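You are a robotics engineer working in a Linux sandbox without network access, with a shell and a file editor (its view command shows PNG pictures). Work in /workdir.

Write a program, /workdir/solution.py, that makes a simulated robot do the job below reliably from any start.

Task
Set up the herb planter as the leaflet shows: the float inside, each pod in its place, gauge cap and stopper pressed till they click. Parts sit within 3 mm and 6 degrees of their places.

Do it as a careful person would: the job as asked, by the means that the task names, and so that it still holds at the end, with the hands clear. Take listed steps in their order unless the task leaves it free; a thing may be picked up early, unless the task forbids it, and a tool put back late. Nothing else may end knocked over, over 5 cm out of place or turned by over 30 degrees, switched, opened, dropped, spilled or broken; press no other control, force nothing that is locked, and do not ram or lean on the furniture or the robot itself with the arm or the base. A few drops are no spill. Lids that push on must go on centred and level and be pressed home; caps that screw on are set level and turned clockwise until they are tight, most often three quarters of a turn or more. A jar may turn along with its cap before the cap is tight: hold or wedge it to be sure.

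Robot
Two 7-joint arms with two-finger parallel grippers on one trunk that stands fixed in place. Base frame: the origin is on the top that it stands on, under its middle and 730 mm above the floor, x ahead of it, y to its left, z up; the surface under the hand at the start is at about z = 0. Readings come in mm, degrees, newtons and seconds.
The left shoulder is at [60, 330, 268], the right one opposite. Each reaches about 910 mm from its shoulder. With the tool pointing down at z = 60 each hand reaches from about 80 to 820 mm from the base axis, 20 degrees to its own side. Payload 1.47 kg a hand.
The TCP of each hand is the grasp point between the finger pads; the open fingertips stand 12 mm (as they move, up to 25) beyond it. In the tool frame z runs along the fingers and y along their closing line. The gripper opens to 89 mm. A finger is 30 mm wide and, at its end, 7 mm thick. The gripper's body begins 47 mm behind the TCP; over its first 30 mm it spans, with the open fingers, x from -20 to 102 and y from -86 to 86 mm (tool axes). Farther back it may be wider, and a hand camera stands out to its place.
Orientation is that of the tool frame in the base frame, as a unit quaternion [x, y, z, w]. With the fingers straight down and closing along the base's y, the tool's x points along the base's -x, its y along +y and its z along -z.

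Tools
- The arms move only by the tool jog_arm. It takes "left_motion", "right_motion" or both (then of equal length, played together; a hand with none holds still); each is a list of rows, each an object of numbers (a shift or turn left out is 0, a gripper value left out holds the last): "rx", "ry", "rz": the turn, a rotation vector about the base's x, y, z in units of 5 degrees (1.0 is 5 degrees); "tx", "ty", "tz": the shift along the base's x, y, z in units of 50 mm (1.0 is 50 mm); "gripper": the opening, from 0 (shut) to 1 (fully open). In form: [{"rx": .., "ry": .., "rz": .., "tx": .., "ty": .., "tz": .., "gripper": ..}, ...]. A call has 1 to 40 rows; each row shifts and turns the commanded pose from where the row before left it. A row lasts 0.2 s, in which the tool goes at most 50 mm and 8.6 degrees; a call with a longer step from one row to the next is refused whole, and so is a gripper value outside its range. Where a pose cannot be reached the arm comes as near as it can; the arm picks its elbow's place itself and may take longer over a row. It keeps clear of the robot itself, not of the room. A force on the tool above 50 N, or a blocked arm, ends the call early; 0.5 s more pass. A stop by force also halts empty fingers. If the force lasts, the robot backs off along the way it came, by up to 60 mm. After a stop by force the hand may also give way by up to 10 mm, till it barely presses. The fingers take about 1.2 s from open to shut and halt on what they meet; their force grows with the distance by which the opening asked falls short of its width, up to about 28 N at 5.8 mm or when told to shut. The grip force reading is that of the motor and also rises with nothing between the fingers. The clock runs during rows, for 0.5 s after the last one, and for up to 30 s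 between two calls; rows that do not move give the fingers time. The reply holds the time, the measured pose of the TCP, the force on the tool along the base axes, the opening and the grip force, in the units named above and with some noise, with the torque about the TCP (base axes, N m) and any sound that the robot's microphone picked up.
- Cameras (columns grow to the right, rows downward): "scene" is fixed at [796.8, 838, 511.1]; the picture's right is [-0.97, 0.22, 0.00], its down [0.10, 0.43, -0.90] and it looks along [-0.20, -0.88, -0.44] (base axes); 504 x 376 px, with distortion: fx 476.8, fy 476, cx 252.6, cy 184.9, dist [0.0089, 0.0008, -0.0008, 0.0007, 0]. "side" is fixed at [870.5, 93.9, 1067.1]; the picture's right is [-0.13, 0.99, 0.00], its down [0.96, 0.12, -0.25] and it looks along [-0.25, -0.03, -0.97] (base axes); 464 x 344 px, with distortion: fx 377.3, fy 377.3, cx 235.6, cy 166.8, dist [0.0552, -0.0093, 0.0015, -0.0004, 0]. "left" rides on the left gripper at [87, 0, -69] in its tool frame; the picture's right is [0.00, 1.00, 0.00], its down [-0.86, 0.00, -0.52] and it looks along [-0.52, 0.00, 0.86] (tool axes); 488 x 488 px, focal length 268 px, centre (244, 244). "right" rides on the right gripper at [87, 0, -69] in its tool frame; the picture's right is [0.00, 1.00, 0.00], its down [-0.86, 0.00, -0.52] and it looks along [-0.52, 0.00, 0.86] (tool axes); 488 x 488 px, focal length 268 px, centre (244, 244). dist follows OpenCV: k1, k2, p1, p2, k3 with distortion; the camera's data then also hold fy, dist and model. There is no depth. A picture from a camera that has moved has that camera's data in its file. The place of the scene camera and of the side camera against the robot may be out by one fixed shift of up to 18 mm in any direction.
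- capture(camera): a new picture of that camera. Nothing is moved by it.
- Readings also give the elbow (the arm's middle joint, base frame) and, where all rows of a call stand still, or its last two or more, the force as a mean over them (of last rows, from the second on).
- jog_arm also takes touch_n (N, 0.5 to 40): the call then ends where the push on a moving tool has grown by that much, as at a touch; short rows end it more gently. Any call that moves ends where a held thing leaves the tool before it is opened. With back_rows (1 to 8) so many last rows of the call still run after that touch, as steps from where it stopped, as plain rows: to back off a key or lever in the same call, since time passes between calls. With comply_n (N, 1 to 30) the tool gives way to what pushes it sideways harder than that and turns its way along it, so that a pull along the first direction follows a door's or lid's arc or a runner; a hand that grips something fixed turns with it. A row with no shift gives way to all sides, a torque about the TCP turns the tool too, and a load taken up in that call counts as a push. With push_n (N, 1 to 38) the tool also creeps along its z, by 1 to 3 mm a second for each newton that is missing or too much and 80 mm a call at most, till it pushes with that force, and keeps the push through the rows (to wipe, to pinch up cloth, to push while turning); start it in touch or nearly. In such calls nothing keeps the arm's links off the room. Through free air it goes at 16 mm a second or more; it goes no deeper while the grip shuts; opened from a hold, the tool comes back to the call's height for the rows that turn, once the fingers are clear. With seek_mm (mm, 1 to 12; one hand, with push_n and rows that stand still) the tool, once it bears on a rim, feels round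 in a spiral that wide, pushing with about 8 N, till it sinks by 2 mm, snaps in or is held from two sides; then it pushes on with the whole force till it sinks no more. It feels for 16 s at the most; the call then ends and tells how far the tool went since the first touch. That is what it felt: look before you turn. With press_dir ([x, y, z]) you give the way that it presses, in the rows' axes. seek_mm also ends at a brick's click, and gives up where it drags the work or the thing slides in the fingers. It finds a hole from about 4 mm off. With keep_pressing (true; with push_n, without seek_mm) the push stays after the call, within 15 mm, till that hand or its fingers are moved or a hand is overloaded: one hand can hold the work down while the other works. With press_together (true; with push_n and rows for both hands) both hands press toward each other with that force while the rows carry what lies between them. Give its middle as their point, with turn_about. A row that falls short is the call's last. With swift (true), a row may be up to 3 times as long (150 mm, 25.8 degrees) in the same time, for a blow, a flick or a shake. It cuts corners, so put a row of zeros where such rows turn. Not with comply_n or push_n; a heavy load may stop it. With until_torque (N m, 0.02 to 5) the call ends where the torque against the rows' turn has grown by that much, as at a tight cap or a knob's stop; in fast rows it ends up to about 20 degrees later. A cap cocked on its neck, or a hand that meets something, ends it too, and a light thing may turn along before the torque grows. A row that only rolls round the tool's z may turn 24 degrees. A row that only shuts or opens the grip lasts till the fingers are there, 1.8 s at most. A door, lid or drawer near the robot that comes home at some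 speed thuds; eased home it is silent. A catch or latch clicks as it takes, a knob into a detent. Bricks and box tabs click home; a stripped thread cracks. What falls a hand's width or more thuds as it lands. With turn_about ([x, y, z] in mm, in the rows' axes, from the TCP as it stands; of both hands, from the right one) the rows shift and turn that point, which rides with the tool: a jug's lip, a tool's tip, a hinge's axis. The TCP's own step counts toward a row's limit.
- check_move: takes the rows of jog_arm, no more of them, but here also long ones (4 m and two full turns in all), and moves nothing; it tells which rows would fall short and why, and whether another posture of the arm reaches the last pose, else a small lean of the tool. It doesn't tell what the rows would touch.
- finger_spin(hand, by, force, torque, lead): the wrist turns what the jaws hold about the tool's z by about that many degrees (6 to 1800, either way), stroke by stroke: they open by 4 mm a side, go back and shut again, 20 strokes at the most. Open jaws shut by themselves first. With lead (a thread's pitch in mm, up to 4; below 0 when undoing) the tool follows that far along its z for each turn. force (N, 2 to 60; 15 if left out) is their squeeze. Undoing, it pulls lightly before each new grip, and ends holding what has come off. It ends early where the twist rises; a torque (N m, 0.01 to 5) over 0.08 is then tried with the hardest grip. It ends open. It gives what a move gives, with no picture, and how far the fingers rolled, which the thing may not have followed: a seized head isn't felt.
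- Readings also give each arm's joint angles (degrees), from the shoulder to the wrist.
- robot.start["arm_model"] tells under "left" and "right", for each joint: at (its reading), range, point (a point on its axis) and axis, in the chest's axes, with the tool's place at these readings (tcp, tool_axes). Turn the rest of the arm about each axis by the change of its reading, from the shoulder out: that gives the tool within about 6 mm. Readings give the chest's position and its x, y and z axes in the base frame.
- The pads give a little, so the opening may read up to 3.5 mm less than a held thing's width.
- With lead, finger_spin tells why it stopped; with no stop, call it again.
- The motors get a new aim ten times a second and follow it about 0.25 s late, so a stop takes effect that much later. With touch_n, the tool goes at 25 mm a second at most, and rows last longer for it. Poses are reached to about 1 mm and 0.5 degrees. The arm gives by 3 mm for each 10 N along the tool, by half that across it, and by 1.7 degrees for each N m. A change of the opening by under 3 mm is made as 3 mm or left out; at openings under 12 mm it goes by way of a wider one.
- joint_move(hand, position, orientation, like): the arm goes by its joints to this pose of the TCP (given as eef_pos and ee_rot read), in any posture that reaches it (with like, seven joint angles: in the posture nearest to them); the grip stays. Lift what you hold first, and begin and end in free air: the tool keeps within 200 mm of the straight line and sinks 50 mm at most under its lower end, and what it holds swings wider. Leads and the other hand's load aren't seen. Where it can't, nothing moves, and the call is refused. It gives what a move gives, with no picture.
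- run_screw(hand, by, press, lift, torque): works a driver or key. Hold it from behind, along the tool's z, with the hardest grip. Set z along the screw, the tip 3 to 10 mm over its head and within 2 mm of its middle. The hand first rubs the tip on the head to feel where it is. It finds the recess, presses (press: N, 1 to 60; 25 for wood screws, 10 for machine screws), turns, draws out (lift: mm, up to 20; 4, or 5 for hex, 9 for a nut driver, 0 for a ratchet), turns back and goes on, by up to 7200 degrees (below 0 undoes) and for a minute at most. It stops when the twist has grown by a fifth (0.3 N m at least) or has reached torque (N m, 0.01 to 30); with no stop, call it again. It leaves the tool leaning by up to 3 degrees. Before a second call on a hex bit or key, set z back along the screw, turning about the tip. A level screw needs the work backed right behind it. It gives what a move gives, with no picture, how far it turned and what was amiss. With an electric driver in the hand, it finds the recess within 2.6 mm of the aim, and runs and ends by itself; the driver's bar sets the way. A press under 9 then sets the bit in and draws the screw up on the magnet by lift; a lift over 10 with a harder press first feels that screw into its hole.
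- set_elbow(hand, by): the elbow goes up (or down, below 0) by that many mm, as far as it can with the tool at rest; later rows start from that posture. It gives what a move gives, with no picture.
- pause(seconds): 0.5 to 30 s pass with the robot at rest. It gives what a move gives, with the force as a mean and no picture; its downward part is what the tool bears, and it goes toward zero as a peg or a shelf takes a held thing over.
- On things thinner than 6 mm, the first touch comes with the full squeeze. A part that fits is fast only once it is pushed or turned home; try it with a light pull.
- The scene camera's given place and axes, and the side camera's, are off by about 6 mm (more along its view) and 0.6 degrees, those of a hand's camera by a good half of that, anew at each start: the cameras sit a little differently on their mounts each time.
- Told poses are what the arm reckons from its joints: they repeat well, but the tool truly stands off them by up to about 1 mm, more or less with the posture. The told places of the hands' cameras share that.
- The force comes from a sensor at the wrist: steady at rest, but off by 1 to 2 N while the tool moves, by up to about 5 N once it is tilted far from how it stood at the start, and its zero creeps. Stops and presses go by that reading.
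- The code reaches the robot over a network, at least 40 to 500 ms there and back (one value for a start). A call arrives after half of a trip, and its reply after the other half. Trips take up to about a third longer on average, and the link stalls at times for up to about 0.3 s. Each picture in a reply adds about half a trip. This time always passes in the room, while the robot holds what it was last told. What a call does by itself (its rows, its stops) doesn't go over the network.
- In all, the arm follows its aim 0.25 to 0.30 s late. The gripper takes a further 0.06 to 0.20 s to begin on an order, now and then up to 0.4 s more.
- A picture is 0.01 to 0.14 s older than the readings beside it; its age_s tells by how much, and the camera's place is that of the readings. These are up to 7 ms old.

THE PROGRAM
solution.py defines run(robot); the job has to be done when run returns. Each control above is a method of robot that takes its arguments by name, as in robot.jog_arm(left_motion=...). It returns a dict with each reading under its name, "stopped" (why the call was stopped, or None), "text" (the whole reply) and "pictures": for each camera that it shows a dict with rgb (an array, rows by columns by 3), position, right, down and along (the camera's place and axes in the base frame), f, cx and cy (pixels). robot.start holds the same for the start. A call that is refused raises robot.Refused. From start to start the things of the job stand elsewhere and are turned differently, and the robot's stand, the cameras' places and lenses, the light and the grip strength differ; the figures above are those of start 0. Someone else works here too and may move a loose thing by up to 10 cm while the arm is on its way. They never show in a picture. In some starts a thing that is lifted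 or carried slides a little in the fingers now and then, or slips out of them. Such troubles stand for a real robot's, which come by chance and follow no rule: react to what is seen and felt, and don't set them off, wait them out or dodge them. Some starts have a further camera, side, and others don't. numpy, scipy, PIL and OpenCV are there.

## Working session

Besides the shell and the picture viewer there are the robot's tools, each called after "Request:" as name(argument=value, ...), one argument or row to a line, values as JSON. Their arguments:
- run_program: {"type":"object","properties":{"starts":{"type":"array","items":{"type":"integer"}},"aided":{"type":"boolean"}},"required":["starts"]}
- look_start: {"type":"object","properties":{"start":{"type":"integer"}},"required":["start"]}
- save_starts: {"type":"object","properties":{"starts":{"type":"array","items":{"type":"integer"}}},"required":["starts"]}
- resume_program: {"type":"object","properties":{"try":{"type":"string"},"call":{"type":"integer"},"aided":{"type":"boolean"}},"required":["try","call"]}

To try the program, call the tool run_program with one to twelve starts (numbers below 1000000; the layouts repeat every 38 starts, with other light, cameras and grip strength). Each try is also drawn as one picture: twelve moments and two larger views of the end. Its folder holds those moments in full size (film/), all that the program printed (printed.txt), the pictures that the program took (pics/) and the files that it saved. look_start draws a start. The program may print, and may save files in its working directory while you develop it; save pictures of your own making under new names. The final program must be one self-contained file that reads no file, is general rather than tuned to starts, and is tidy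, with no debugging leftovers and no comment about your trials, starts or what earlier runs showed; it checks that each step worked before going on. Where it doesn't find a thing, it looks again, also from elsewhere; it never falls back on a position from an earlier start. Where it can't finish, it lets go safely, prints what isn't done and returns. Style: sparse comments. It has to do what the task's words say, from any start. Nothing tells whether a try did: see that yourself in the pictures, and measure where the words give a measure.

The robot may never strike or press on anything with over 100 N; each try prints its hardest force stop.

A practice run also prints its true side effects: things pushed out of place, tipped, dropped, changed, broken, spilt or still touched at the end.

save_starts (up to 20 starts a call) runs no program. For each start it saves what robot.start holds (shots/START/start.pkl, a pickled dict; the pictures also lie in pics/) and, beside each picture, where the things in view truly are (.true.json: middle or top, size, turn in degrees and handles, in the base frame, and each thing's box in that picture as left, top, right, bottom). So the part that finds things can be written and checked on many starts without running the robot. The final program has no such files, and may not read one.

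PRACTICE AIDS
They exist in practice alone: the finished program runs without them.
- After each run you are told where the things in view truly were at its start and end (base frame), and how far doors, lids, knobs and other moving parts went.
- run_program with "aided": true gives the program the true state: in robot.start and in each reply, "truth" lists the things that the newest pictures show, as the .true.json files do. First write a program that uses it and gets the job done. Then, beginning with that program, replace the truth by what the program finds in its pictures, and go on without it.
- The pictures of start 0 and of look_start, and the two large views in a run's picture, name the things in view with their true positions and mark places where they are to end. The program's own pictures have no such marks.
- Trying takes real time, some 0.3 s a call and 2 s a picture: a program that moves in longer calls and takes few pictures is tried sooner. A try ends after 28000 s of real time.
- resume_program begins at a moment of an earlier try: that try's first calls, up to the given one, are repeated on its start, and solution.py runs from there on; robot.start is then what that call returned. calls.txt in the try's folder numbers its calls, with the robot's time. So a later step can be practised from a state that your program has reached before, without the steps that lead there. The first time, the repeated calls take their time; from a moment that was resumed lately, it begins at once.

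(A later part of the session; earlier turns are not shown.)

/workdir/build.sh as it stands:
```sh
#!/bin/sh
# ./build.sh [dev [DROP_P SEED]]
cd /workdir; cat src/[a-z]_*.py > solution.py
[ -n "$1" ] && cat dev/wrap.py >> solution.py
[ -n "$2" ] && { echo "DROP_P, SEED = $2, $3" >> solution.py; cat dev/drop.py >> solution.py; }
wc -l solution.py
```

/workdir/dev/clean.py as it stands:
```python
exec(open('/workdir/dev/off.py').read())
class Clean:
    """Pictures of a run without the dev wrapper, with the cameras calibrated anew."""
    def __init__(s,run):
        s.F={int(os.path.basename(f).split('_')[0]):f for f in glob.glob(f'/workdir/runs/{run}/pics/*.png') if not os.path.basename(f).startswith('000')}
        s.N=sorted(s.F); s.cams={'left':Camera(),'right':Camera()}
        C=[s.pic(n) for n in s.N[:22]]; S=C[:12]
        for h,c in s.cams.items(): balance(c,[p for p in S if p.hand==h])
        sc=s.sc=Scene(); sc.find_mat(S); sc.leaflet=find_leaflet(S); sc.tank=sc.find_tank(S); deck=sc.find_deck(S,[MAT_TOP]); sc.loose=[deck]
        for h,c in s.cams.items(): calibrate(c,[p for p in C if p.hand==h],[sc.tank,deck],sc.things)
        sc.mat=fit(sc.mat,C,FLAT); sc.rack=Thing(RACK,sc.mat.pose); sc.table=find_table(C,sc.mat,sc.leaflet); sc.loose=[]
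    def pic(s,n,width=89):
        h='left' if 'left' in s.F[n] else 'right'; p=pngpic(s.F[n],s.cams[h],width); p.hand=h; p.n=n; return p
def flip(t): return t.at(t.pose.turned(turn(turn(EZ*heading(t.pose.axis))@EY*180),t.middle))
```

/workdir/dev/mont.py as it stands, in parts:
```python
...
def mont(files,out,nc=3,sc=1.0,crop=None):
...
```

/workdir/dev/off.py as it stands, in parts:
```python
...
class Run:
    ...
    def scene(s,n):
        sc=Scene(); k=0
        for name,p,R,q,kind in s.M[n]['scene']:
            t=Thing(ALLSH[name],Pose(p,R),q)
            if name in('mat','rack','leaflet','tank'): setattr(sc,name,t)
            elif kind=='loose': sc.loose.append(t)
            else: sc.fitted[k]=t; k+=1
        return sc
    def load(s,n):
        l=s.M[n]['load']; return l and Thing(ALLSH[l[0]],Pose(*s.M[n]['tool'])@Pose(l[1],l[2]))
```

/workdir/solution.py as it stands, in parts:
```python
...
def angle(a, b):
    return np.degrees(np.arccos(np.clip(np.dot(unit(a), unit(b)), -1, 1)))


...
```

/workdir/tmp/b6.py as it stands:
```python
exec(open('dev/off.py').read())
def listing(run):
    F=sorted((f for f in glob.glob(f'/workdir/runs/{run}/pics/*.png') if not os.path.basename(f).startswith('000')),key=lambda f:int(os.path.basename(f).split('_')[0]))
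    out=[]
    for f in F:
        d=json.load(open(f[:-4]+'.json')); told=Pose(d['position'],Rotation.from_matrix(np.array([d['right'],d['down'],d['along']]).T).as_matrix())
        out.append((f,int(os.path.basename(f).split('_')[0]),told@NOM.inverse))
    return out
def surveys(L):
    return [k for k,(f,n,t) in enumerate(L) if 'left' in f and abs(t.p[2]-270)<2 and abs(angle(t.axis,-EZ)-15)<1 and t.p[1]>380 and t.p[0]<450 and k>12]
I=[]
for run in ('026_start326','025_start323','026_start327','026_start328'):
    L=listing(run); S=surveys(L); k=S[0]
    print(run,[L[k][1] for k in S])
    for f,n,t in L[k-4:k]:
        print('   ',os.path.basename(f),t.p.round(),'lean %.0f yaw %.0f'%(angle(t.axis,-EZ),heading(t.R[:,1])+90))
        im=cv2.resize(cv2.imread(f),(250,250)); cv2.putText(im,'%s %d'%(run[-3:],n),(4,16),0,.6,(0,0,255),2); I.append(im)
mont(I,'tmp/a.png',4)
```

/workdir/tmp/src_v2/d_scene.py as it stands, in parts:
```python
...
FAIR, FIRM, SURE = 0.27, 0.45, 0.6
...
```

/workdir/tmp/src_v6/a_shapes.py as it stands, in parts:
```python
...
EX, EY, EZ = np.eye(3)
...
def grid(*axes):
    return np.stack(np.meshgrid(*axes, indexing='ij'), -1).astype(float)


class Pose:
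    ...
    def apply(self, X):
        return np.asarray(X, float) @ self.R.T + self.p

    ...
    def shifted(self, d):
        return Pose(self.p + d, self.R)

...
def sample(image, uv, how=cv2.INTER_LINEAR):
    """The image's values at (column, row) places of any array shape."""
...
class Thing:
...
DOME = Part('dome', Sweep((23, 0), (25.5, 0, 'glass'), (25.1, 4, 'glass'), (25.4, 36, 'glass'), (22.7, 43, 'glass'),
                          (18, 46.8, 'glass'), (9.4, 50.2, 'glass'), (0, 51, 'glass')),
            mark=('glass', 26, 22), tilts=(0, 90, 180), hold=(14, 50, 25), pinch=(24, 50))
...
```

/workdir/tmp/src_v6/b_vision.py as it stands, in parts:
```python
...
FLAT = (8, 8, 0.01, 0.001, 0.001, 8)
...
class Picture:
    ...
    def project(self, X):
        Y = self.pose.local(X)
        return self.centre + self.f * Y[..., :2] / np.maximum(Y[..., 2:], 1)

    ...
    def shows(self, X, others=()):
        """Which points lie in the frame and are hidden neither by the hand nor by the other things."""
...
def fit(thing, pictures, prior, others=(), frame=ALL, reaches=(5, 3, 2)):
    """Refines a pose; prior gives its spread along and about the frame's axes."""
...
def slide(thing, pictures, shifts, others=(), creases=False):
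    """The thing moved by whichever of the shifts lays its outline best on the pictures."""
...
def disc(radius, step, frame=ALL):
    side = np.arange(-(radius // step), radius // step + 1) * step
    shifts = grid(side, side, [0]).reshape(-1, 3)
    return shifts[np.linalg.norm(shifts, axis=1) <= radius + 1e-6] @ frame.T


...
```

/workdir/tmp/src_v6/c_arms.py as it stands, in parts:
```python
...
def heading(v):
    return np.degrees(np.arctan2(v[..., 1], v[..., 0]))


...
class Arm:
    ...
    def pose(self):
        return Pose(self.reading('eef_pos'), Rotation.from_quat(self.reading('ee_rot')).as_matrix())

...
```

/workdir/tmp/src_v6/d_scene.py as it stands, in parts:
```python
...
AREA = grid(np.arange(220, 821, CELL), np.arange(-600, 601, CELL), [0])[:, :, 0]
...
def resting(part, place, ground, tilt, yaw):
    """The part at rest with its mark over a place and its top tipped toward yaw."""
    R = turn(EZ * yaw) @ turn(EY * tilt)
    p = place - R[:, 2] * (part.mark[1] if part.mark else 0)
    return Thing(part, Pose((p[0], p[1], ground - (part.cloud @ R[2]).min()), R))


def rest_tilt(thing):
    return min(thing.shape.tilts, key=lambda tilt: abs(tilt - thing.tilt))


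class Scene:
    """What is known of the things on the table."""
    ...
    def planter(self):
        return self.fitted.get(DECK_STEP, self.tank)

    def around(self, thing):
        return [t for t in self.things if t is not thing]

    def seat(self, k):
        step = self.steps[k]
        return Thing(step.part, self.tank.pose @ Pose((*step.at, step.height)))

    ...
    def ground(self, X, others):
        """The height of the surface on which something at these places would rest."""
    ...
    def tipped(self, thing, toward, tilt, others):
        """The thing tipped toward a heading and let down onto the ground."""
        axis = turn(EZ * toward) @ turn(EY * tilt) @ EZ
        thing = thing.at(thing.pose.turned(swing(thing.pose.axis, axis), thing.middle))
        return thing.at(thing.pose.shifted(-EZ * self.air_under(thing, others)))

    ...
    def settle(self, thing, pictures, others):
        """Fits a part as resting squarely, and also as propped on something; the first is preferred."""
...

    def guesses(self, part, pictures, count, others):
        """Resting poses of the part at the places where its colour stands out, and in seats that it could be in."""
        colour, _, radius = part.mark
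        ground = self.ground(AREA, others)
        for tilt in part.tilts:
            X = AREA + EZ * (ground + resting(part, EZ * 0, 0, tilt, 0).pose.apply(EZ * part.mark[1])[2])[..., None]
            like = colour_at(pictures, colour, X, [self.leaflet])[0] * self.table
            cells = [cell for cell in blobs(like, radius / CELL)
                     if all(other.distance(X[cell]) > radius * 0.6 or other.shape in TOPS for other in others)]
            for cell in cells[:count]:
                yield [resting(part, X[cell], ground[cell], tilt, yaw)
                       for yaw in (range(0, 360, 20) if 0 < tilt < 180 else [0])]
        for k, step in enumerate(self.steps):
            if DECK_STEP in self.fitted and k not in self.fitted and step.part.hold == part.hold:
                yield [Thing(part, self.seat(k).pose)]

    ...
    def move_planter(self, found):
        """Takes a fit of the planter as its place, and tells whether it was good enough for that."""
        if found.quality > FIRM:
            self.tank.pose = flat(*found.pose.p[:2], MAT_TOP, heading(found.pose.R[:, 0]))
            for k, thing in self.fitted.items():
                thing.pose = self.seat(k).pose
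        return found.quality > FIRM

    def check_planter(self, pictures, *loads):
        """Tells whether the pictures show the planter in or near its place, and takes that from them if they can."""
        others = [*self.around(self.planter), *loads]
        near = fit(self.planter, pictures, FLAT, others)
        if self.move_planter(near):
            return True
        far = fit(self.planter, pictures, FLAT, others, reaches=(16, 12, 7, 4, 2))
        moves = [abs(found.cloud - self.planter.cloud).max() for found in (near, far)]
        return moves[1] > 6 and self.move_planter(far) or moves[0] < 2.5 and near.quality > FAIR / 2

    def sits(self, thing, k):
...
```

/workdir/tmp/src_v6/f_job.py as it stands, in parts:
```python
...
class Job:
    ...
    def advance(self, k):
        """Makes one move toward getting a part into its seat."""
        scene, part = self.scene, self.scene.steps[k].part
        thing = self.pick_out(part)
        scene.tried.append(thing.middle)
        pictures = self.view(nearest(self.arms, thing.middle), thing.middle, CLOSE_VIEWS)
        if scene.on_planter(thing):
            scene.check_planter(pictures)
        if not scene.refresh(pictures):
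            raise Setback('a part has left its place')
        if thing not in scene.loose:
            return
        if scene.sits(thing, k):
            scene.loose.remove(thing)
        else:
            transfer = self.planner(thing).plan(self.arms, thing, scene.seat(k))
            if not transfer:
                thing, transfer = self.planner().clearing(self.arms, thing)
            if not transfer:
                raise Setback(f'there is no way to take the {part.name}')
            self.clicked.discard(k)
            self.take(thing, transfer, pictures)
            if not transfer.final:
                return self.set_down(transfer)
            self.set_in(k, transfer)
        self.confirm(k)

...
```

```bash
cd /workdir && python - <<'E'
s=open('src/d_scene.py').read()
def rep(a,b):
    global s
    assert s.count(a)==1,a
    s=s.replace(a,b)
rep('''def rest_tilt(thing):
''','''def bearings(tilt):
    return range(0, 360, 20) if 0 < tilt < 180 else [0]


def rest_tilt(thing):
''')
rep('''                yield [resting(part, X[cell], ground[cell], tilt, yaw)
                       for yaw in (range(0, 360, 20) if 0 < tilt < 180 else [0])]
''','''                yield [resting(part, X[cell], ground[cell], tilt, yaw) for yaw in bearings(tilt)]
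''')
rep('''    def guesses(self, part, pictures, count, others):
''','''    def reconsider(self, thing, pictures):
        """Tries the other ways in which a part could rest in its place; only close pictures tell them apart."""
        others, best = self.around(thing), thing.quality + 0.08
        for tilt in thing.shape.tilts if thing.quality < SURE else []:
            rough = [slide(self.tipped(thing, yaw, tilt, others), pictures, disc(9, 1.5), others)
                     for yaw in bearings(tilt)]
            found = self.settle(max(rough, key=lambda t: t.quality), pictures, others)
            if found.quality > best:
                thing.pose, thing.quality, best = found.pose, found.quality, found.quality

    def guesses(self, part, pictures, count, others):
''')
rep('''        moves = [abs(found.cloud - self.planter.cloud).max() for found in (near, far)]
        return moves[1] > 6 and self.move_planter(far) or moves[0] < 2.5 and near.quality > FAIR / 2
''','''        if abs(far.cloud - self.planter.cloud).max() > 6 and self.move_planter(far):
            return True
        still = fit(self.planter, pictures, np.array(FLAT) / 50, others)
        return still.quality > max(FAIR / 2, 0.7 * near.quality)
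''')
open('src/d_scene.py','w').write(s)
s=open('src/f_job.py').read()
rep('''        if thing not in scene.loose:
            return
''','''        if thing not in scene.loose:
            return
        scene.reconsider(thing, pictures)
''')
open('src/f_job.py','w').write(s)
E
cat > tmp/c3.py <<'E'
exec(open('dev/clean.py').read())
tot=low=0; fails=[]; ratios=[]
for run in sys.argv[1:]:
    r=Run(run); N=list(r.M)
    for a,b,c in zip(N,N[1:],N[2:]):
        if (r.M[a]['tag'],r.M[b]['tag'],r.M[c]['tag'])==('advance','advance','take'):
            sc=r.scene(c); tool=Pose(*r.M[c]['tool']); t=min(sc.loose,key=lambda t:np.linalg.norm(t.middle-tool.apply(EZ*55))); tot+=1
            if t.quality>=SURE: continue
            low+=1; old=Thing(t.shape,t.pose,t.quality); sc.reconsider(t,[r.pic(a),r.pic(b)])
            if t.pose is not old.pose: print('  switch',run,a,t.shape.name,'t%.0f q%.2f -> t%.0f q%.2f'%(old.tilt,old.quality,t.tilt,t.quality),(t.middle-old.middle).round(),[x['tilt'] for x in r.M[b]['truth'] if np.linalg.norm(x['centre']-t.middle)<15])
        if r.M[b]['tag']=='set_in' and r.M[a]['tag']=='take':
            sc=r.scene(b); p=r.pic(b); O=[*sc.around(sc.planter),r.load(b)]; near=fit(sc.planter,[p],FLAT,O)
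            if near.quality<=FIRM:
                still=fit(sc.planter,[p],np.array(FLAT)/50,O); ratios.append((round(float(near.quality),2),round(float(still.quality),2),round(float(abs(near.cloud-sc.planter.cloud).max()),1)))
print(tot,'targets',low,'unsure; weak planter fits (near, still, move):',ratios)
E
cat > tmp/c4.py <<'E'
exec(open('dev/clean.py').read())
r=Clean('027_start133907'); sc=r.sc
for k in range(12): sc.fitted[k]=sc.seat(k)
for ns,c,tilt,yaw in (((647,650),(612,240,0),0,0),((620,622),(540,150,0),90,92),((620,622),(540,150,0),0,0),((585,587),(625,180,0),90,0)):
    P=[r.pic(n) for n in ns]; t=sc.settle(slide(resting(DOME,np.array(c,float),8,tilt,yaw),P,disc(12,1.5)),P,sc.things); sc.loose=[t]
    s='t%.0f h%.0f q%.2f'%(t.tilt,heading(t.pose.axis),t.quality); t0=time.process_time(); sc.reconsider(t,P); print(ns,s,'-> t%.0f h%.0f q%.2f'%(t.tilt,heading(t.pose.axis),t.quality),'%.1fs'%(time.process_time()-t0)); sc.loose=[]
r=Clean('027_start4171'); sc=r.sc
for k in range(11): sc.fitted[k]=sc.seat(k)
p=r.pic(644,50); true=sc.tank.pose
for d in ((0,0),(3,0),(0,4),(0,-4),(8,0),(0,20),(30,30)):
    sc.tank.pose=true.shifted((*d,0))
    for k,t in sc.fitted.items(): t.pose=sc.seat(k).pose
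    print(d,sc.check_planter([p]),(sc.tank.pose.p-true.p).round(1)[:2],end='; ')
E
L=$(ls -d runs/018_* runs/02[0-3]_* | xargs -n1 basename); A=$(echo $L | tr ' ' '\n' | awk 'NR%2==0'); B=$(echo $L | tr ' ' '\n' | awk 'NR%2==1')
(python tmp/c3.py $A > tmp/o1.txt 2>&1 & python tmp/c3.py $B > tmp/o2.txt 2>&1; wait); cat tmp/o1.txt tmp/o2.txt | cut -c1-400; python tmp/c4.py
```

```text
  switch 018_start115 172 gauge cap t0 q0.37 -> t0 q0.48 [-0.  0.  0.] [0]
  switch 018_start119 213 gauge cap t0 q0.29 -> t0 q0.40 [-0. -0.  0.] [0]
  switch 018_start122 145 gauge cap t0 q0.45 -> t0 q0.54 [ 0. -0. -0.] [0]
  switch 018_start150 594 gauge cap t0 q0.31 -> t0 q0.43 [-0.  0.  0.] [0]
  switch 020_start102 402 dome t0 q0.59 -> t0 q0.71 [0. 0. 0.] [0]
197 targets 59 unsure; weak planter fits (near, still, move): [(0.34, 0.34, 0.2), (0.43, 0.44, 0.5)]
  switch 018_start114 173 gauge cap t0 q0.29 -> t0 q0.43 [-0. -0.  0.] [0]
  switch 018_start116 173 gauge cap t0 q0.41 -> t0 q0.53 [-0. -0.  0.] [0]
  switch 018_start121 484 gauge cap t0 q0.31 -> t0 q0.42 [-0. -0.  0.] [0]
  switch 018_start130 187 gauge cap t90 q0.55 -> t90 q0.63 [-0. -0.  0.] [90]
  switch 018_start130 238 gauge cap t0 q0.36 -> t0 q0.47 [-0. -0.  0.] [0]
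210 targets 55 unsure; weak planter fits (near, still, move): [(0.44, 0.38, 1.4)]
(647, 650) t10 h-49 q0.38 -> t180 h-85 q0.72 0.5s
(620, 622) t90 h92 q0.49 -> t90 h92 q0.49 0.6s
(620, 622) t0 h-171 q0.32 -> t90 h-90 q0.68 0.5s
(585, 587) t90 h-4 q0.24 -> t0 h-52 q0.73 0.5s
(0, 0) True [0. 0.]; (3, 0) False [3. 0.]; (0, 4) True [0. 4.]; (0, -4) True [ 0. -4.]; (8, 0) False [8. 0.]; (0, 20) True [ 0. 20.]; (30, 30) False [30. 30.]; 
```

```bash
cd /workdir && python - <<'E'
s=open('src/d_scene.py').read()
i=s.index("    def reconsider("); j=s.index("    def guesses(")
s=s[:i]+'''    def reconsider(self, thing, pictures):
        """Tries the other ways in which a part could rest in its place; only close pictures tell them apart."""
        others, found = self.around(thing), []
        for tilt in thing.shape.tilts:
            rough = [slide(self.tipped(thing, yaw, tilt, others), pictures, disc(14, 1.5), others)
                     for yaw in bearings(tilt)]
            found += [self.settle(guess, pictures, others) for guess in sorted(rough, key=lambda t: -t.quality)[:3]]
        best = max(found, key=lambda t: t.quality)
        if best.quality > thing.quality + 0.08:
            thing.pose, thing.quality = best.pose, best.quality

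'''+s[j:]
open('src/d_scene.py','w').write(s)
s=open('src/f_job.py').read()
a='''        scene.reconsider(thing, pictures)
'''
assert s.count(a)==1
s=s.replace(a,'''        if thing.quality < SURE:
            scene.reconsider(thing, pictures)
''')
open('src/f_job.py','w').write(s)
s=open('tmp/c3.py').read()
s=s.replace("if t.pose is not old.pose: print","if angle(t.pose.axis,old.pose.axis)>5 or np.linalg.norm(t.middle-old.middle)>1.5: print").replace("if r.M[b]['tag']=='set_in'","if 0 and r.M[b]['tag']=='set_in'")
open('tmp/c3.py','w').write(s)
E
L=$(ls -d runs/018_* runs/02[0-3]_* | xargs -n1 basename); A=$(echo $L | tr ' ' '\n' | awk 'NR%2==0'); B=$(echo $L | tr ' ' '\n' | awk 'NR%2==1')
(python tmp/c3.py $A > tmp/o1.txt 2>&1 & python tmp/c3.py $B > tmp/o2.txt 2>&1; wait); cat tmp/o1.txt tmp/o2.txt | cut -c1-200; python tmp/c4.py | head -4; ./build.sh; awk 'length>120' solution.py; grep -n "bearing" solution.py | cut -c1-110
```

```text
197 targets 59 unsure; weak planter fits (near, still, move): []
210 targets 55 unsure; weak planter fits (near, still, move): []
(647, 650) t10 h-49 q0.38 -> t180 h-85 q0.72 0.8s
(620, 622) t90 h92 q0.49 -> t90 h-90 q0.68 0.7s
(620, 622) t0 h-171 q0.32 -> t90 h-90 q0.68 0.7s
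(585, 587) t90 h-4 q0.24 -> t0 h-52 q0.73 0.8s
1748 solution.py
892:def bearings(tilt):
972:                     for yaw in bearings(tilt)]
988:                yield [resting(part, X[cell], ground[cell], tilt, yaw) for yaw in bearings(tilt)]
1384:SEARCH = [(0, 0)] + [(reach, bearing) for reach in (1.2, 2.4) for bearing in (0, 180, 60, 240, 120, 300)]
1443:    def get_bearings(self):
1569:        for reach, bearing in SEARCH:
1570:            goal = place.shifted(turn(EZ * (heading(place.R[:, 0]) + bearing)) @ EX * reach)
1705:            self.get_bearings()
```

```bash
cd /workdir && sed -i 's/def bearings(tilt)/def headings(tilt)/; s/in bearings(tilt)/in headings(tilt)/' src/d_scene.py && ./build.sh && python -c "import ast;ast.parse(open('solution.py').read())" && grep -n "headings" solution.py | cut -c1-60 && rm -rf tmp/src_v7 && cp -r src tmp/src_v7 && md5sum solution.py
```

```text
1748 solution.py
892:def headings(tilt):
972:                     for yaw in headings(tilt)]
988:                yield [resting(part, X[cell], ground[cel
7a53c444a232be2fdadfd5af3c8d6242  solution.py
```

Request:
run_program(
  starts=[609,610,613,615,616,624],
)

```text
start 609: the program ran to its end; ended at 1032 s after 609 calls; force stops 0; side effects: none; picture: runs/028_start609/film.png
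truly, at the start (base frame, mm): level float middle [707.0, -70.0, 48.0], turned 43.0 degrees; green planter deck middle [645.0, -290.0, 18.0], turned 90.0 degrees; black net pot middle [542.0, -432.0, 36.0], turned -148.0 degrees; purple basil pod middle [480.0, 270.0, 47.0], turned 90.0 degrees; clear dome middle [634.0, 114.0, 34.0], turned -61.0 degrees; black net pot middle [512.0, -290.0, 36.0], turned 148.0 degrees; yellow mint pod middle [441.0, 348.0, 47.0], turned 85.0 degrees; clear dome middle [553.0, 246.0, 34.0], turned 95.0 degrees; black net pot middle [635.0, -96.0, 36.0], turned 6.0 degrees; orange thyme pod middle [597.0, 26.0, 47.0], turned 29.0 degrees; clear dome middle [660.0, 355.0, 34.0], turned -58.0 degrees; gauge cap middle [717.0, 129.0, 21.0], turned -66.0 degrees; blue filler stopper middle [710.0, -4.0, 19.0], turned -1.0 degrees; herb planter leaflet middle [261.0, -147.0, 133.0], turned 100.0 degrees; white planter tank middle [495.0, -25.0, 38.0], turned 90.0 degrees; brown potting mat middle [585.0, -25.0, 12.0], turned 90.0 degrees
truly, at the end (base frame, mm): level float middle [473.0, -132.0, 53.0], turned -7.0 degrees; green planter deck middle [496.0, -24.0, 70.0], turned 90.0 degrees; black net pot middle [496.0, -76.0, 58.0], turned -77.0 degrees; purple basil pod middle [496.0, -77.0, 73.0], turned 79.0 degrees; clear dome middle [497.0, -77.0, 101.0], turned 3.0 degrees; black net pot middle [496.0, -7.0, 58.0], turned 158.0 degrees; yellow mint pod middle [496.0, -7.0, 73.0], turned 71.0 degrees; clear dome middle [495.0, 64.0, 101.0], turned 65.0 degrees; black net pot middle [495.0, 64.0, 58.0], turned 15.0 degrees; orange thyme pod middle [496.0, 64.0, 73.0], turned 19.0 degrees; clear dome middle [496.0, -6.0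, 101.0], turned -68.0 degrees; gauge cap middle [474.0, -132.0, 89.0], turned 123.0 degrees; blue filler stopper middle [516.0, -132.0, 77.0], turned -31.0 degrees; herb planter leaflet middle [261.0, -147.0, 133.0], turned 100.0 degrees
Trying again: the dome has moved
The planter is set up.

start 610: the program ran to its end; ended at 1190 s after 604 calls; force stops 0; side effects: none; picture: runs/028_start610/film.png
truly, at the start (base frame, mm): level float middle [443.0, -187.0, 48.0], turned 12.0 degrees; green planter deck middle [664.0, -287.0, 18.0], turned 104.0 degrees; black net pot middle [541.0, -434.0, 36.0], turned 90.0 degrees; purple basil pod middle [726.0, 318.0, 47.0], turned -168.0 degrees; clear dome middle [619.0, 96.0, 34.0], turned -108.0 degrees; black net pot middle [497.0, -354.0, 36.0], turned -39.0 degrees; yellow mint pod middle [466.0, 385.0, 47.0], turned -100.0 degrees; clear dome middle [592.0, 261.0, 34.0], turned -46.0 degrees; black net pot middle [477.0, -257.0, 36.0], turned 103.0 degrees; orange thyme pod middle [642.0, -55.0, 47.0], turned 45.0 degrees; clear dome middle [641.0, 393.0, 34.0], turned 68.0 degrees; gauge cap middle [714.0, 24.0, 21.0], turned -115.0 degrees; blue filler stopper middle [734.0, 88.0, 19.0], turned -109.0 degrees; herb planter leaflet middle [236.0, -98.0, 133.0], turned 92.0 degrees; white planter tank middle [495.0, -25.0, 38.0], turned 90.0 degrees; brown potting mat middle [585.0, -25.0, 12.0], turned 90.0 degrees
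truly, at the end (base frame, mm): level float middle [474.0, -133.0, 53.0], turned 23.0 degrees; green planter deck middle [496.0, -25.0, 70.0], turned 90.0 degrees; black net pot middle [496.0, -8.0, 58.0], turned 100.0 degrees; purple basil pod middle [496.0, -78.0, 73.0], turned 129.0 degrees; clear dome middle [497.0, -78.0, 101.0], turned -150.0 degrees; black net pot middle [496.0, -78.0, 58.0], turned 32.0 degrees; yellow mint pod middle [495.0, -8.0, 73.0], turned -111.0 degrees; clear dome middle [496.0, -8.0, 101.0], turned -56.0 degrees; black net pot middle [496.0, 62.0, 58.0], turned 125.0 degrees; orange thyme pod middle [495.0, 63.0, 73.0], turned 35.0 degrees; clear dome middle [496.0, 62.0, 101.0], turned 58.0 degrees; gauge cap middle [473.0, -133.0, 89.0], turned -37.0 degrees; blue filler stopper middle [515.0, -133.0, 77.0], turned -120.0 degrees; herb planter leaflet middle [236.0, -98.0, 133.0], turned 92.0 degrees
The planter is set up.

start 613: the program ran to its end; ended at 602 s after 401 calls; force stops 0; side effects: none; picture: runs/028_start613/film.png
truly, at the start (base frame, mm): level float middle [665.0, 29.0, 48.0], turned 25.0 degrees; green planter deck middle [645.0, -190.0, 18.0], turned 90.0 degrees; black net pot middle [527.0, -295.0, 36.0], turned -73.0 degrees; purple basil pod middle [544.0, 386.0, 47.0], turned 86.0 degrees; clear dome middle [634.0, 93.0, 34.0], turned 6.0 degrees; black net pot middle [550.0, -210.0, 36.0], turned 168.0 degrees; yellow mint pod middle [357.0, 169.0, 16.0], turned 119.0 degrees; clear dome middle [536.0, 303.0, 34.0], turned -100.0 degrees; black net pot middle [495.0, -129.0, 36.0], turned 90.0 degrees; orange thyme pod middle [604.0, 257.0, 47.0], turned 23.0 degrees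; clear dome middle [604.0, 467.0, 34.0], turned -94.0 degrees; gauge cap middle [668.0, 177.0, 21.0], turned -112.0 degrees; blue filler stopper middle [730.0, 120.0, 19.0], turned 102.0 degrees; white planter tank middle [495.0, 75.0, 38.0], turned 90.0 degrees; herb planter leaflet middle [229.0, -22.0, 133.0], turned 103.0 degrees; brown potting mat middle [585.0, 75.0, 12.0], turned 90.0 degrees
truly, at the end (base frame, mm): level float middle [472.0, -33.0, 53.0], turned -45.0 degrees; green planter deck middle [495.0, 76.0, 70.0], turned 90.0 degrees; black net pot middle [527.0, -295.0, 36.0], turned -73.0 degrees; purple basil pod middle [544.0, 386.0, 47.0], turned 86.0 degrees; clear dome middle [634.0, 93.0, 34.0], turned 6.0 degrees; black net pot middle [550.0, -210.0, 36.0], turned 168.0 degrees; yellow mint pod middle [357.0, 169.0, 16.0], turned 119.0 degrees; clear dome middle [536.0, 303.0, 34.0], turned -100.0 degrees; black net pot middle [495.0, -129.0, 36.0], turned 90.0 degrees; orange thyme pod middle [604.0, 257.0, 47.0], turned 23.0 degrees; clear dome middle [604.0, 467.0, 34.0], turned -94.0 degrees; gauge cap middle [158.0, 276.0, 13.0], turned -82.0 degrees; blue filler stopper middle [730.0, 120.0, 19.0], turned 102.0 degrees
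Trying again: the left arm stopped: stopped in row 33 (left hand): the held thing left the tool; the commanded pose is now the measured one
Trying again: the gauge cap is not to be seen
Trying again: the gauge cap is not to be seen
Trying again: the gauge cap is not to be seen
Trying again: the gauge cap is not to be seen
Trying again: the gauge cap is not to be seen
Trying again: the gauge cap is not to be seen
Trying again: the gauge cap is not to be seen
Trying again: the gauge cap is not to be seen
Trying again: the gauge cap is not to be seen
Not done: gauge cap not in place, stopper not in place, net pot not in place, net pot not in place, net pot not in place, basil pod not in place, mint pod not in place, thyme pod not in place, dome not in place, dome not in place, dome not in place

start 615: the program ran to its end; ended at 1009 s after 571 calls; force stops 0; side effects: none; picture: runs/028_start615/film.png
truly, at the start (base frame, mm): level float middle [692.0, 101.0, 48.0], turned -52.0 degrees; green planter deck middle [649.0, -325.0, 18.0], turned -91.0 degrees; black net pot middle [527.0, -400.0, 36.0], turned -108.0 degrees; purple basil pod middle [532.0, 295.0, 47.0], turned -98.0 degrees; clear dome middle [546.0, 232.0, 34.0], turned -20.0 degrees; black net pot middle [495.0, -317.0, 36.0], turned 90.0 degrees; yellow mint pod middle [388.0, 269.0, 39.0], turned 76.0 degrees; clear dome middle [622.0, 227.0, 34.0], turned 87.0 degrees; black net pot middle [495.0, -229.0, 36.0], turned 90.0 degrees; orange thyme pod middle [616.0, 70.0, 47.0], turned -170.0 degrees; clear dome middle [717.0, 381.0, 34.0], turned 113.0 degrees; gauge cap middle [711.0, 257.0, 21.0], turned 82.0 degrees; blue filler stopper middle [692.0, -13.0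, 19.0], turned 107.0 degrees; white planter tank middle [495.0, -25.0, 38.0], turned 90.0 degrees; herb planter leaflet middle [243.0, -116.0, 133.0], turned 89.0 degrees; brown potting mat middle [585.0, -25.0, 12.0], turned 90.0 degrees
truly, at the end (base frame, mm): level float middle [473.0, -134.0, 53.0], turned -122.0 degrees; green planter deck middle [495.0, -25.0, 70.0], turned 90.0 degrees; black net pot middle [495.0, -7.0, 58.0], turned -100.0 degrees; purple basil pod middle [495.0, -78.0, 73.0], turned -108.0 degrees; clear dome middle [495.0, -7.0, 101.0], turned -70.0 degrees; black net pot middle [495.0, -77.0, 58.0], turned 101.0 degrees; yellow mint pod middle [495.0, -8.0, 73.0], turned 64.0 degrees; clear dome middle [495.0, -77.0, 101.0], turned 57.0 degrees; black net pot middle [496.0, 63.0, 58.0], turned 103.0 degrees; orange thyme pod middle [496.0, 64.0, 73.0], turned -158.0 degrees; clear dome middle [496.0, 63.0, 101.0], turned 103.0 degrees; gauge cap middle [473.0, -133.0, 89.0], turned -83.0 degrees; blue filler stopper middle [515.0, -133.0, 77.0], turned 97.0 degrees; herb planter leaflet middle [243.0, -116.0, 133.0], turned 89.0 degrees
The planter is set up.

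start 616: the program ran to its end; ended at 1257 s after 648 calls; force stops 0; side effects: none; picture: runs/028_start616/film.png
truly, at the start (base frame, mm): level float middle [703.0, -90.0, 48.0], turned -95.0 degrees; green planter deck middle [645.0, -290.0, 18.0], turned 90.0 degrees; black net pot middle [491.0, -424.0, 36.0], turned -42.0 degrees; purple basil pod middle [711.0, 102.0, 47.0], turned 75.0 degrees; clear dome middle [582.0, 154.0, 34.0], turned -175.0 degrees; black net pot middle [495.0, -317.0, 36.0], turned 90.0 degrees; yellow mint pod middle [369.0, 372.0, 16.0], turned -94.0 degrees; clear dome middle [605.0, 238.0, 34.0], turned 143.0 degrees; black net pot middle [464.0, -221.0, 36.0], turned 142.0 degrees; orange thyme pod middle [496.0, 154.0, 47.0], turned -45.0 degrees; clear dome middle [686.0, 407.0, 31.0], turned 14.0 degrees; gauge cap middle [740.0, -28.0, 21.0], turned 118.0 degrees; blue filler stopper middle [667.0, 163.0, 19.0], turned 127.0 degrees; herb planter leaflet middle [255.0, -90.0, 133.0], turned 81.0 degrees; white planter tank middle [495.0, -25.0, 38.0], turned 90.0 degrees; brown potting mat middle [585.0, -25.0, 12.0], turned 90.0 degrees
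truly, at the end (base frame, mm): level float middle [474.0, -133.0, 53.0], turned -85.0 degrees; green planter deck middle [496.0, -25.0, 70.0], turned 90.0 degrees; black net pot middle [495.0, 63.0, 58.0], turned -32.0 degrees; purple basil pod middle [496.0, -77.0, 73.0], turned 28.0 degrees; clear dome middle [495.0, -7.0, 101.0], turned -166.0 degrees; black net pot middle [496.0, -78.0, 58.0], turned 104.0 degrees; yellow mint pod middle [495.0, -8.0, 73.0], turned -88.0 degrees; clear dome middle [496.0, -78.0, 101.0], turned 134.0 degrees; black net pot middle [495.0, -7.0, 58.0], turned 153.0 degrees; orange thyme pod middle [495.0, 62.0, 73.0], turned -35.0 degrees; clear dome middle [496.0, 62.0, 101.0], turned -15.0 degrees; gauge cap middle [474.0, -133.0, 89.0], turned -36.0 degrees; blue filler stopper middle [516.0, -133.0, 77.0], turned 137.0 degrees; platter middle [390.0, -345.0, -127.0], turned 90.0 degrees; herb planter leaflet middle [255.0, -90.0, 133.0], turned 81.0 degrees
Trying again: the fingers missed the mint pod
The planter is set up.

start 624: the program ran to its end; ended at 1063 s after 567 calls; force stops 0; side effects: none; picture: runs/028_start624/film.png
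truly, at the start (base frame, mm): level float middle [709.0, 85.0, 48.0], turned -34.0 degrees; green planter deck middle [634.0, -190.0, 18.0], turned -81.0 degrees; black net pot middle [495.0, -305.0, 36.0], turned 90.0 degrees; purple basil pod middle [607.0, 371.0, 47.0], turned -65.0 degrees; clear dome middle [593.0, 97.0, 34.0], turned 154.0 degrees; black net pot middle [486.0, -229.0, 36.0], turned -14.0 degrees; yellow mint pod middle [357.0, 303.0, 39.0], turned -147.0 degrees; clear dome middle [600.0, 286.0, 34.0], turned -111.0 degrees; black net pot middle [495.0, -129.0, 36.0], turned 90.0 degrees; orange thyme pod middle [504.0, 264.0, 47.0], turned 136.0 degrees; clear dome middle [760.0, 187.0, 32.0], turned -178.0 degrees; gauge cap middle [712.0, 349.0, 21.0], turned -78.0 degrees; blue filler stopper middle [651.0, -18.0, 19.0], turned 81.0 degrees; white planter tank middle [495.0, 75.0, 38.0], turned 90.0 degrees; herb planter leaflet middle [227.0, 15.0, 133.0], turned 75.0 degrees; brown potting mat middle [585.0, 75.0, 12.0], turned 90.0 degrees
truly, at the end (base frame, mm): level float middle [473.0, -33.0, 53.0], turned -105.0 degrees; green planter deck middle [495.0, 75.0, 70.0], turned 90.0 degrees; black net pot middle [496.0, 92.0, 58.0], turned 100.0 degrees; purple basil pod middle [495.0, 23.0, 73.0], turned -135.0 degrees; clear dome middle [495.0, 23.0, 101.0], turned 83.0 degrees; black net pot middle [495.0, 23.0, 58.0], turned -3.0 degrees; yellow mint pod middle [495.0, 92.0, 73.0], turned -157.0 degrees; clear dome middle [496.0, 92.0, 101.0], turned -121.0 degrees; black net pot middle [496.0, 162.0, 58.0], turned 99.0 degrees; orange thyme pod middle [495.0, 162.0, 73.0], turned 146.0 degrees; clear dome middle [496.0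, 162.0, 101.0], turned 152.0 degrees; gauge cap middle [473.0, -33.0, 89.0], turned 105.0 degrees; blue filler stopper middle [515.0, -33.0, 77.0], turned 70.0 degrees
The planter is set up.
```

View /workdir/runs/028_start613/film.png

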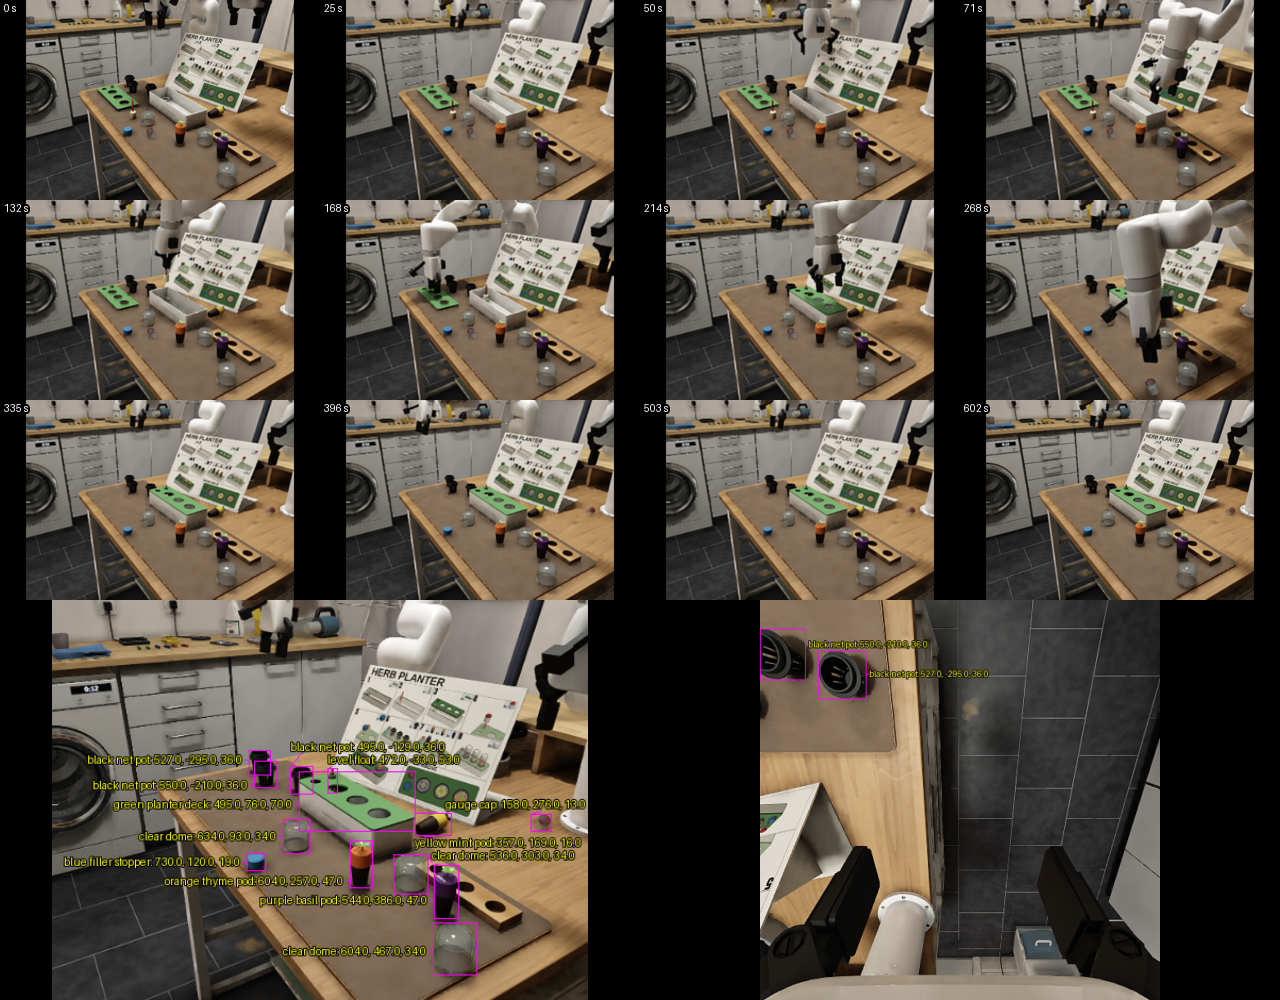

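```bash
cd /workdir
cat > tmp/b8.py <<'E'
exec(open('tmp/b6.py').read().split("I=[]")[0])
L=listing('028_start613'); S=surveys(L); k=S[0]; print([L[k][1] for k in S])
for f,n,t in L[k-5:k+1]: print('   ',os.path.basename(f),t.p.round(1),'lean %.0f yaw %.0f'%(angle(t.axis,-EZ),heading(t.R[:,1])+90))
E
python tmp/b8.py; sed -n 138,156p runs/028_start613/calls.txt | tr '\n' ';'
```

```text
[195, 225, 252, 280, 307, 335, 362, 389, 416]
    159_left.png [702.6 445.9 151.5] lean 0 yaw 249
    170_left.png [704.5 456.8 141.5] lean 10 yaw 90
    172_left.png [709.3 444.1 141.3] lean 10 yaw -49
    178_left.png [700.1 436.4  68. ] lean 52 yaw 70
    183_left.png [699.1 435.3  36. ] lean 52 yaw 70
    195_left.png [413.8 392.6 269.9] lean 15 yaw 0
138 250.2 s jog_arm;139 251.8 s jog_arm;140 253.6 s jog_arm;141 255.2 s jog_arm;142 256.1 s jog_arm;143 260.5 s joint_move;144 260.6 s capture;145 264.1 s joint_move;146 264.2 s capture;147 267.6 s jog_arm;148 268.4 s jog_arm;149 272.7 s joint_move;150 274.2 s jog_arm;151 274.3 s capture;152 275.7 s jog_arm;153 278.1 s jog_arm;154 279.6 s jog_arm;155 280.4 s jog_arm;156 280.5 s capture;
```

```bash
cd /workdir && cat tmp/p3.py | head -30; cat > tmp/n1.py <<'E'
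exec(open('dev/clean.py').read())
r=Clean('028_start613'); I=[]
X=grid(np.arange(-50,400,2),np.arange(-700,701,2),[0])[:,:,0]
for ns in ([n for n in r.N if 195<=n<225],):
    tot=np.zeros(X.shape); cnt=np.zeros(X.shape[:2])
    for n in ns:
        p=r.pic(n); s=p.shows(X,[r.sc.leaflet]); tot[s]+=sample(p.rgb,p.project(X[s])); cnt+=s
    im=(tot/np.maximum(cnt,1)[...,None])[...,::-1].astype('u1').copy(); cv2.circle(im,((276+700)//2,(158+50)//2),14,(0,255,0),1); cv2.line(im,(0,135),(700,135),(0,0,255),1); I.append(im)
    I.append(cv2.cvtColor(np.minimum(255,cnt*50).astype('u1'),cv2.COLOR_GRAY2BGR))
mont(I,'tmp/a.png',1)
E
python tmp/n1.py
```

```text
__name__='x'; exec(open('tmp/p1.py').read())
seed,N=map(int,sys.argv[1:3]); only=list(map(int,sys.argv[3:])); ok=0
for i in only or range(N):
    rng=np.random.default_rng(seed*1000+i); s=rng.integers(38); K=rng.choice([0,2,2,3,3,4,5,6,7,8,9,10,11,12])
    rd=pickle.load(open(f'shots/{s}/start.pkl','rb')); arms=[Arm(None,rd,h) for h in ('left','right')]; sc=true_scene(s); t0=time.time()
    for k in range(K): sc.loose.remove([t for t in sc.loose if t.shape is sc.steps[k].part][0]); sc.fitted[k]=sc.seat(k)
    part=sc.steps[K].part; th=[t for t in sc.loose if t.shape is part][0]; sc.loose.remove(th)
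    while True:
        tilt=rng.choice(part.tilts); pl=sc.tank.pose.apply((rng.uniform(-220,220),rng.uniform(-130,130),0)); c=resting(part,pl,0,tilt,rng.uniform(0,360))
        g=sc.ground(c.cloud,sc.things)
        if np.ptp(g)>0 or g[0]>8 or not sc.table[tuple(((c.middle-AREA[0,0])[:2]//3).astype(int))]: continue
        c=c.at(c.pose.shifted(EZ*g[0])); d=min(t.distance(c.cloud).min() for t in sc.things); dw=sc.tank.distance(c.cloud).min()
        if d>0 and dw<35 and not sc.on_planter(c): break
    th=c; sc.loose.append(th); o=''; loc=sc.tank.pose.local(th.middle)[:2].round(); hd=wrap(heading(th.pose.axis)-90)
    for _ in range(7):
        t=th; tr=Planner(sc,th).plan(arms,th,sc.seat(K))
        if not tr: t,tr=Planner(sc).clearing(arms,th); o+='FAIL' if not tr else 'aside' if t is th else 'clear'
        if not tr: break
        o+=tr.arm.side[0]+'%.0f'%angle(tr.grip.pose.axis,-EZ)+('' if tr.final else '>')
        if tr.final: ok+=1; break
        t.pose=tr.goal.pose
    if not (tr and tr.final) or 'aside' in o or only: print(i,s,K,part.name,tilt,loc,'hd%.0f wall %.0f'%(hd,dw),o,'%.0fs'%(time.time()-t0),flush=True)
print('ok',ok,'of',N)
```

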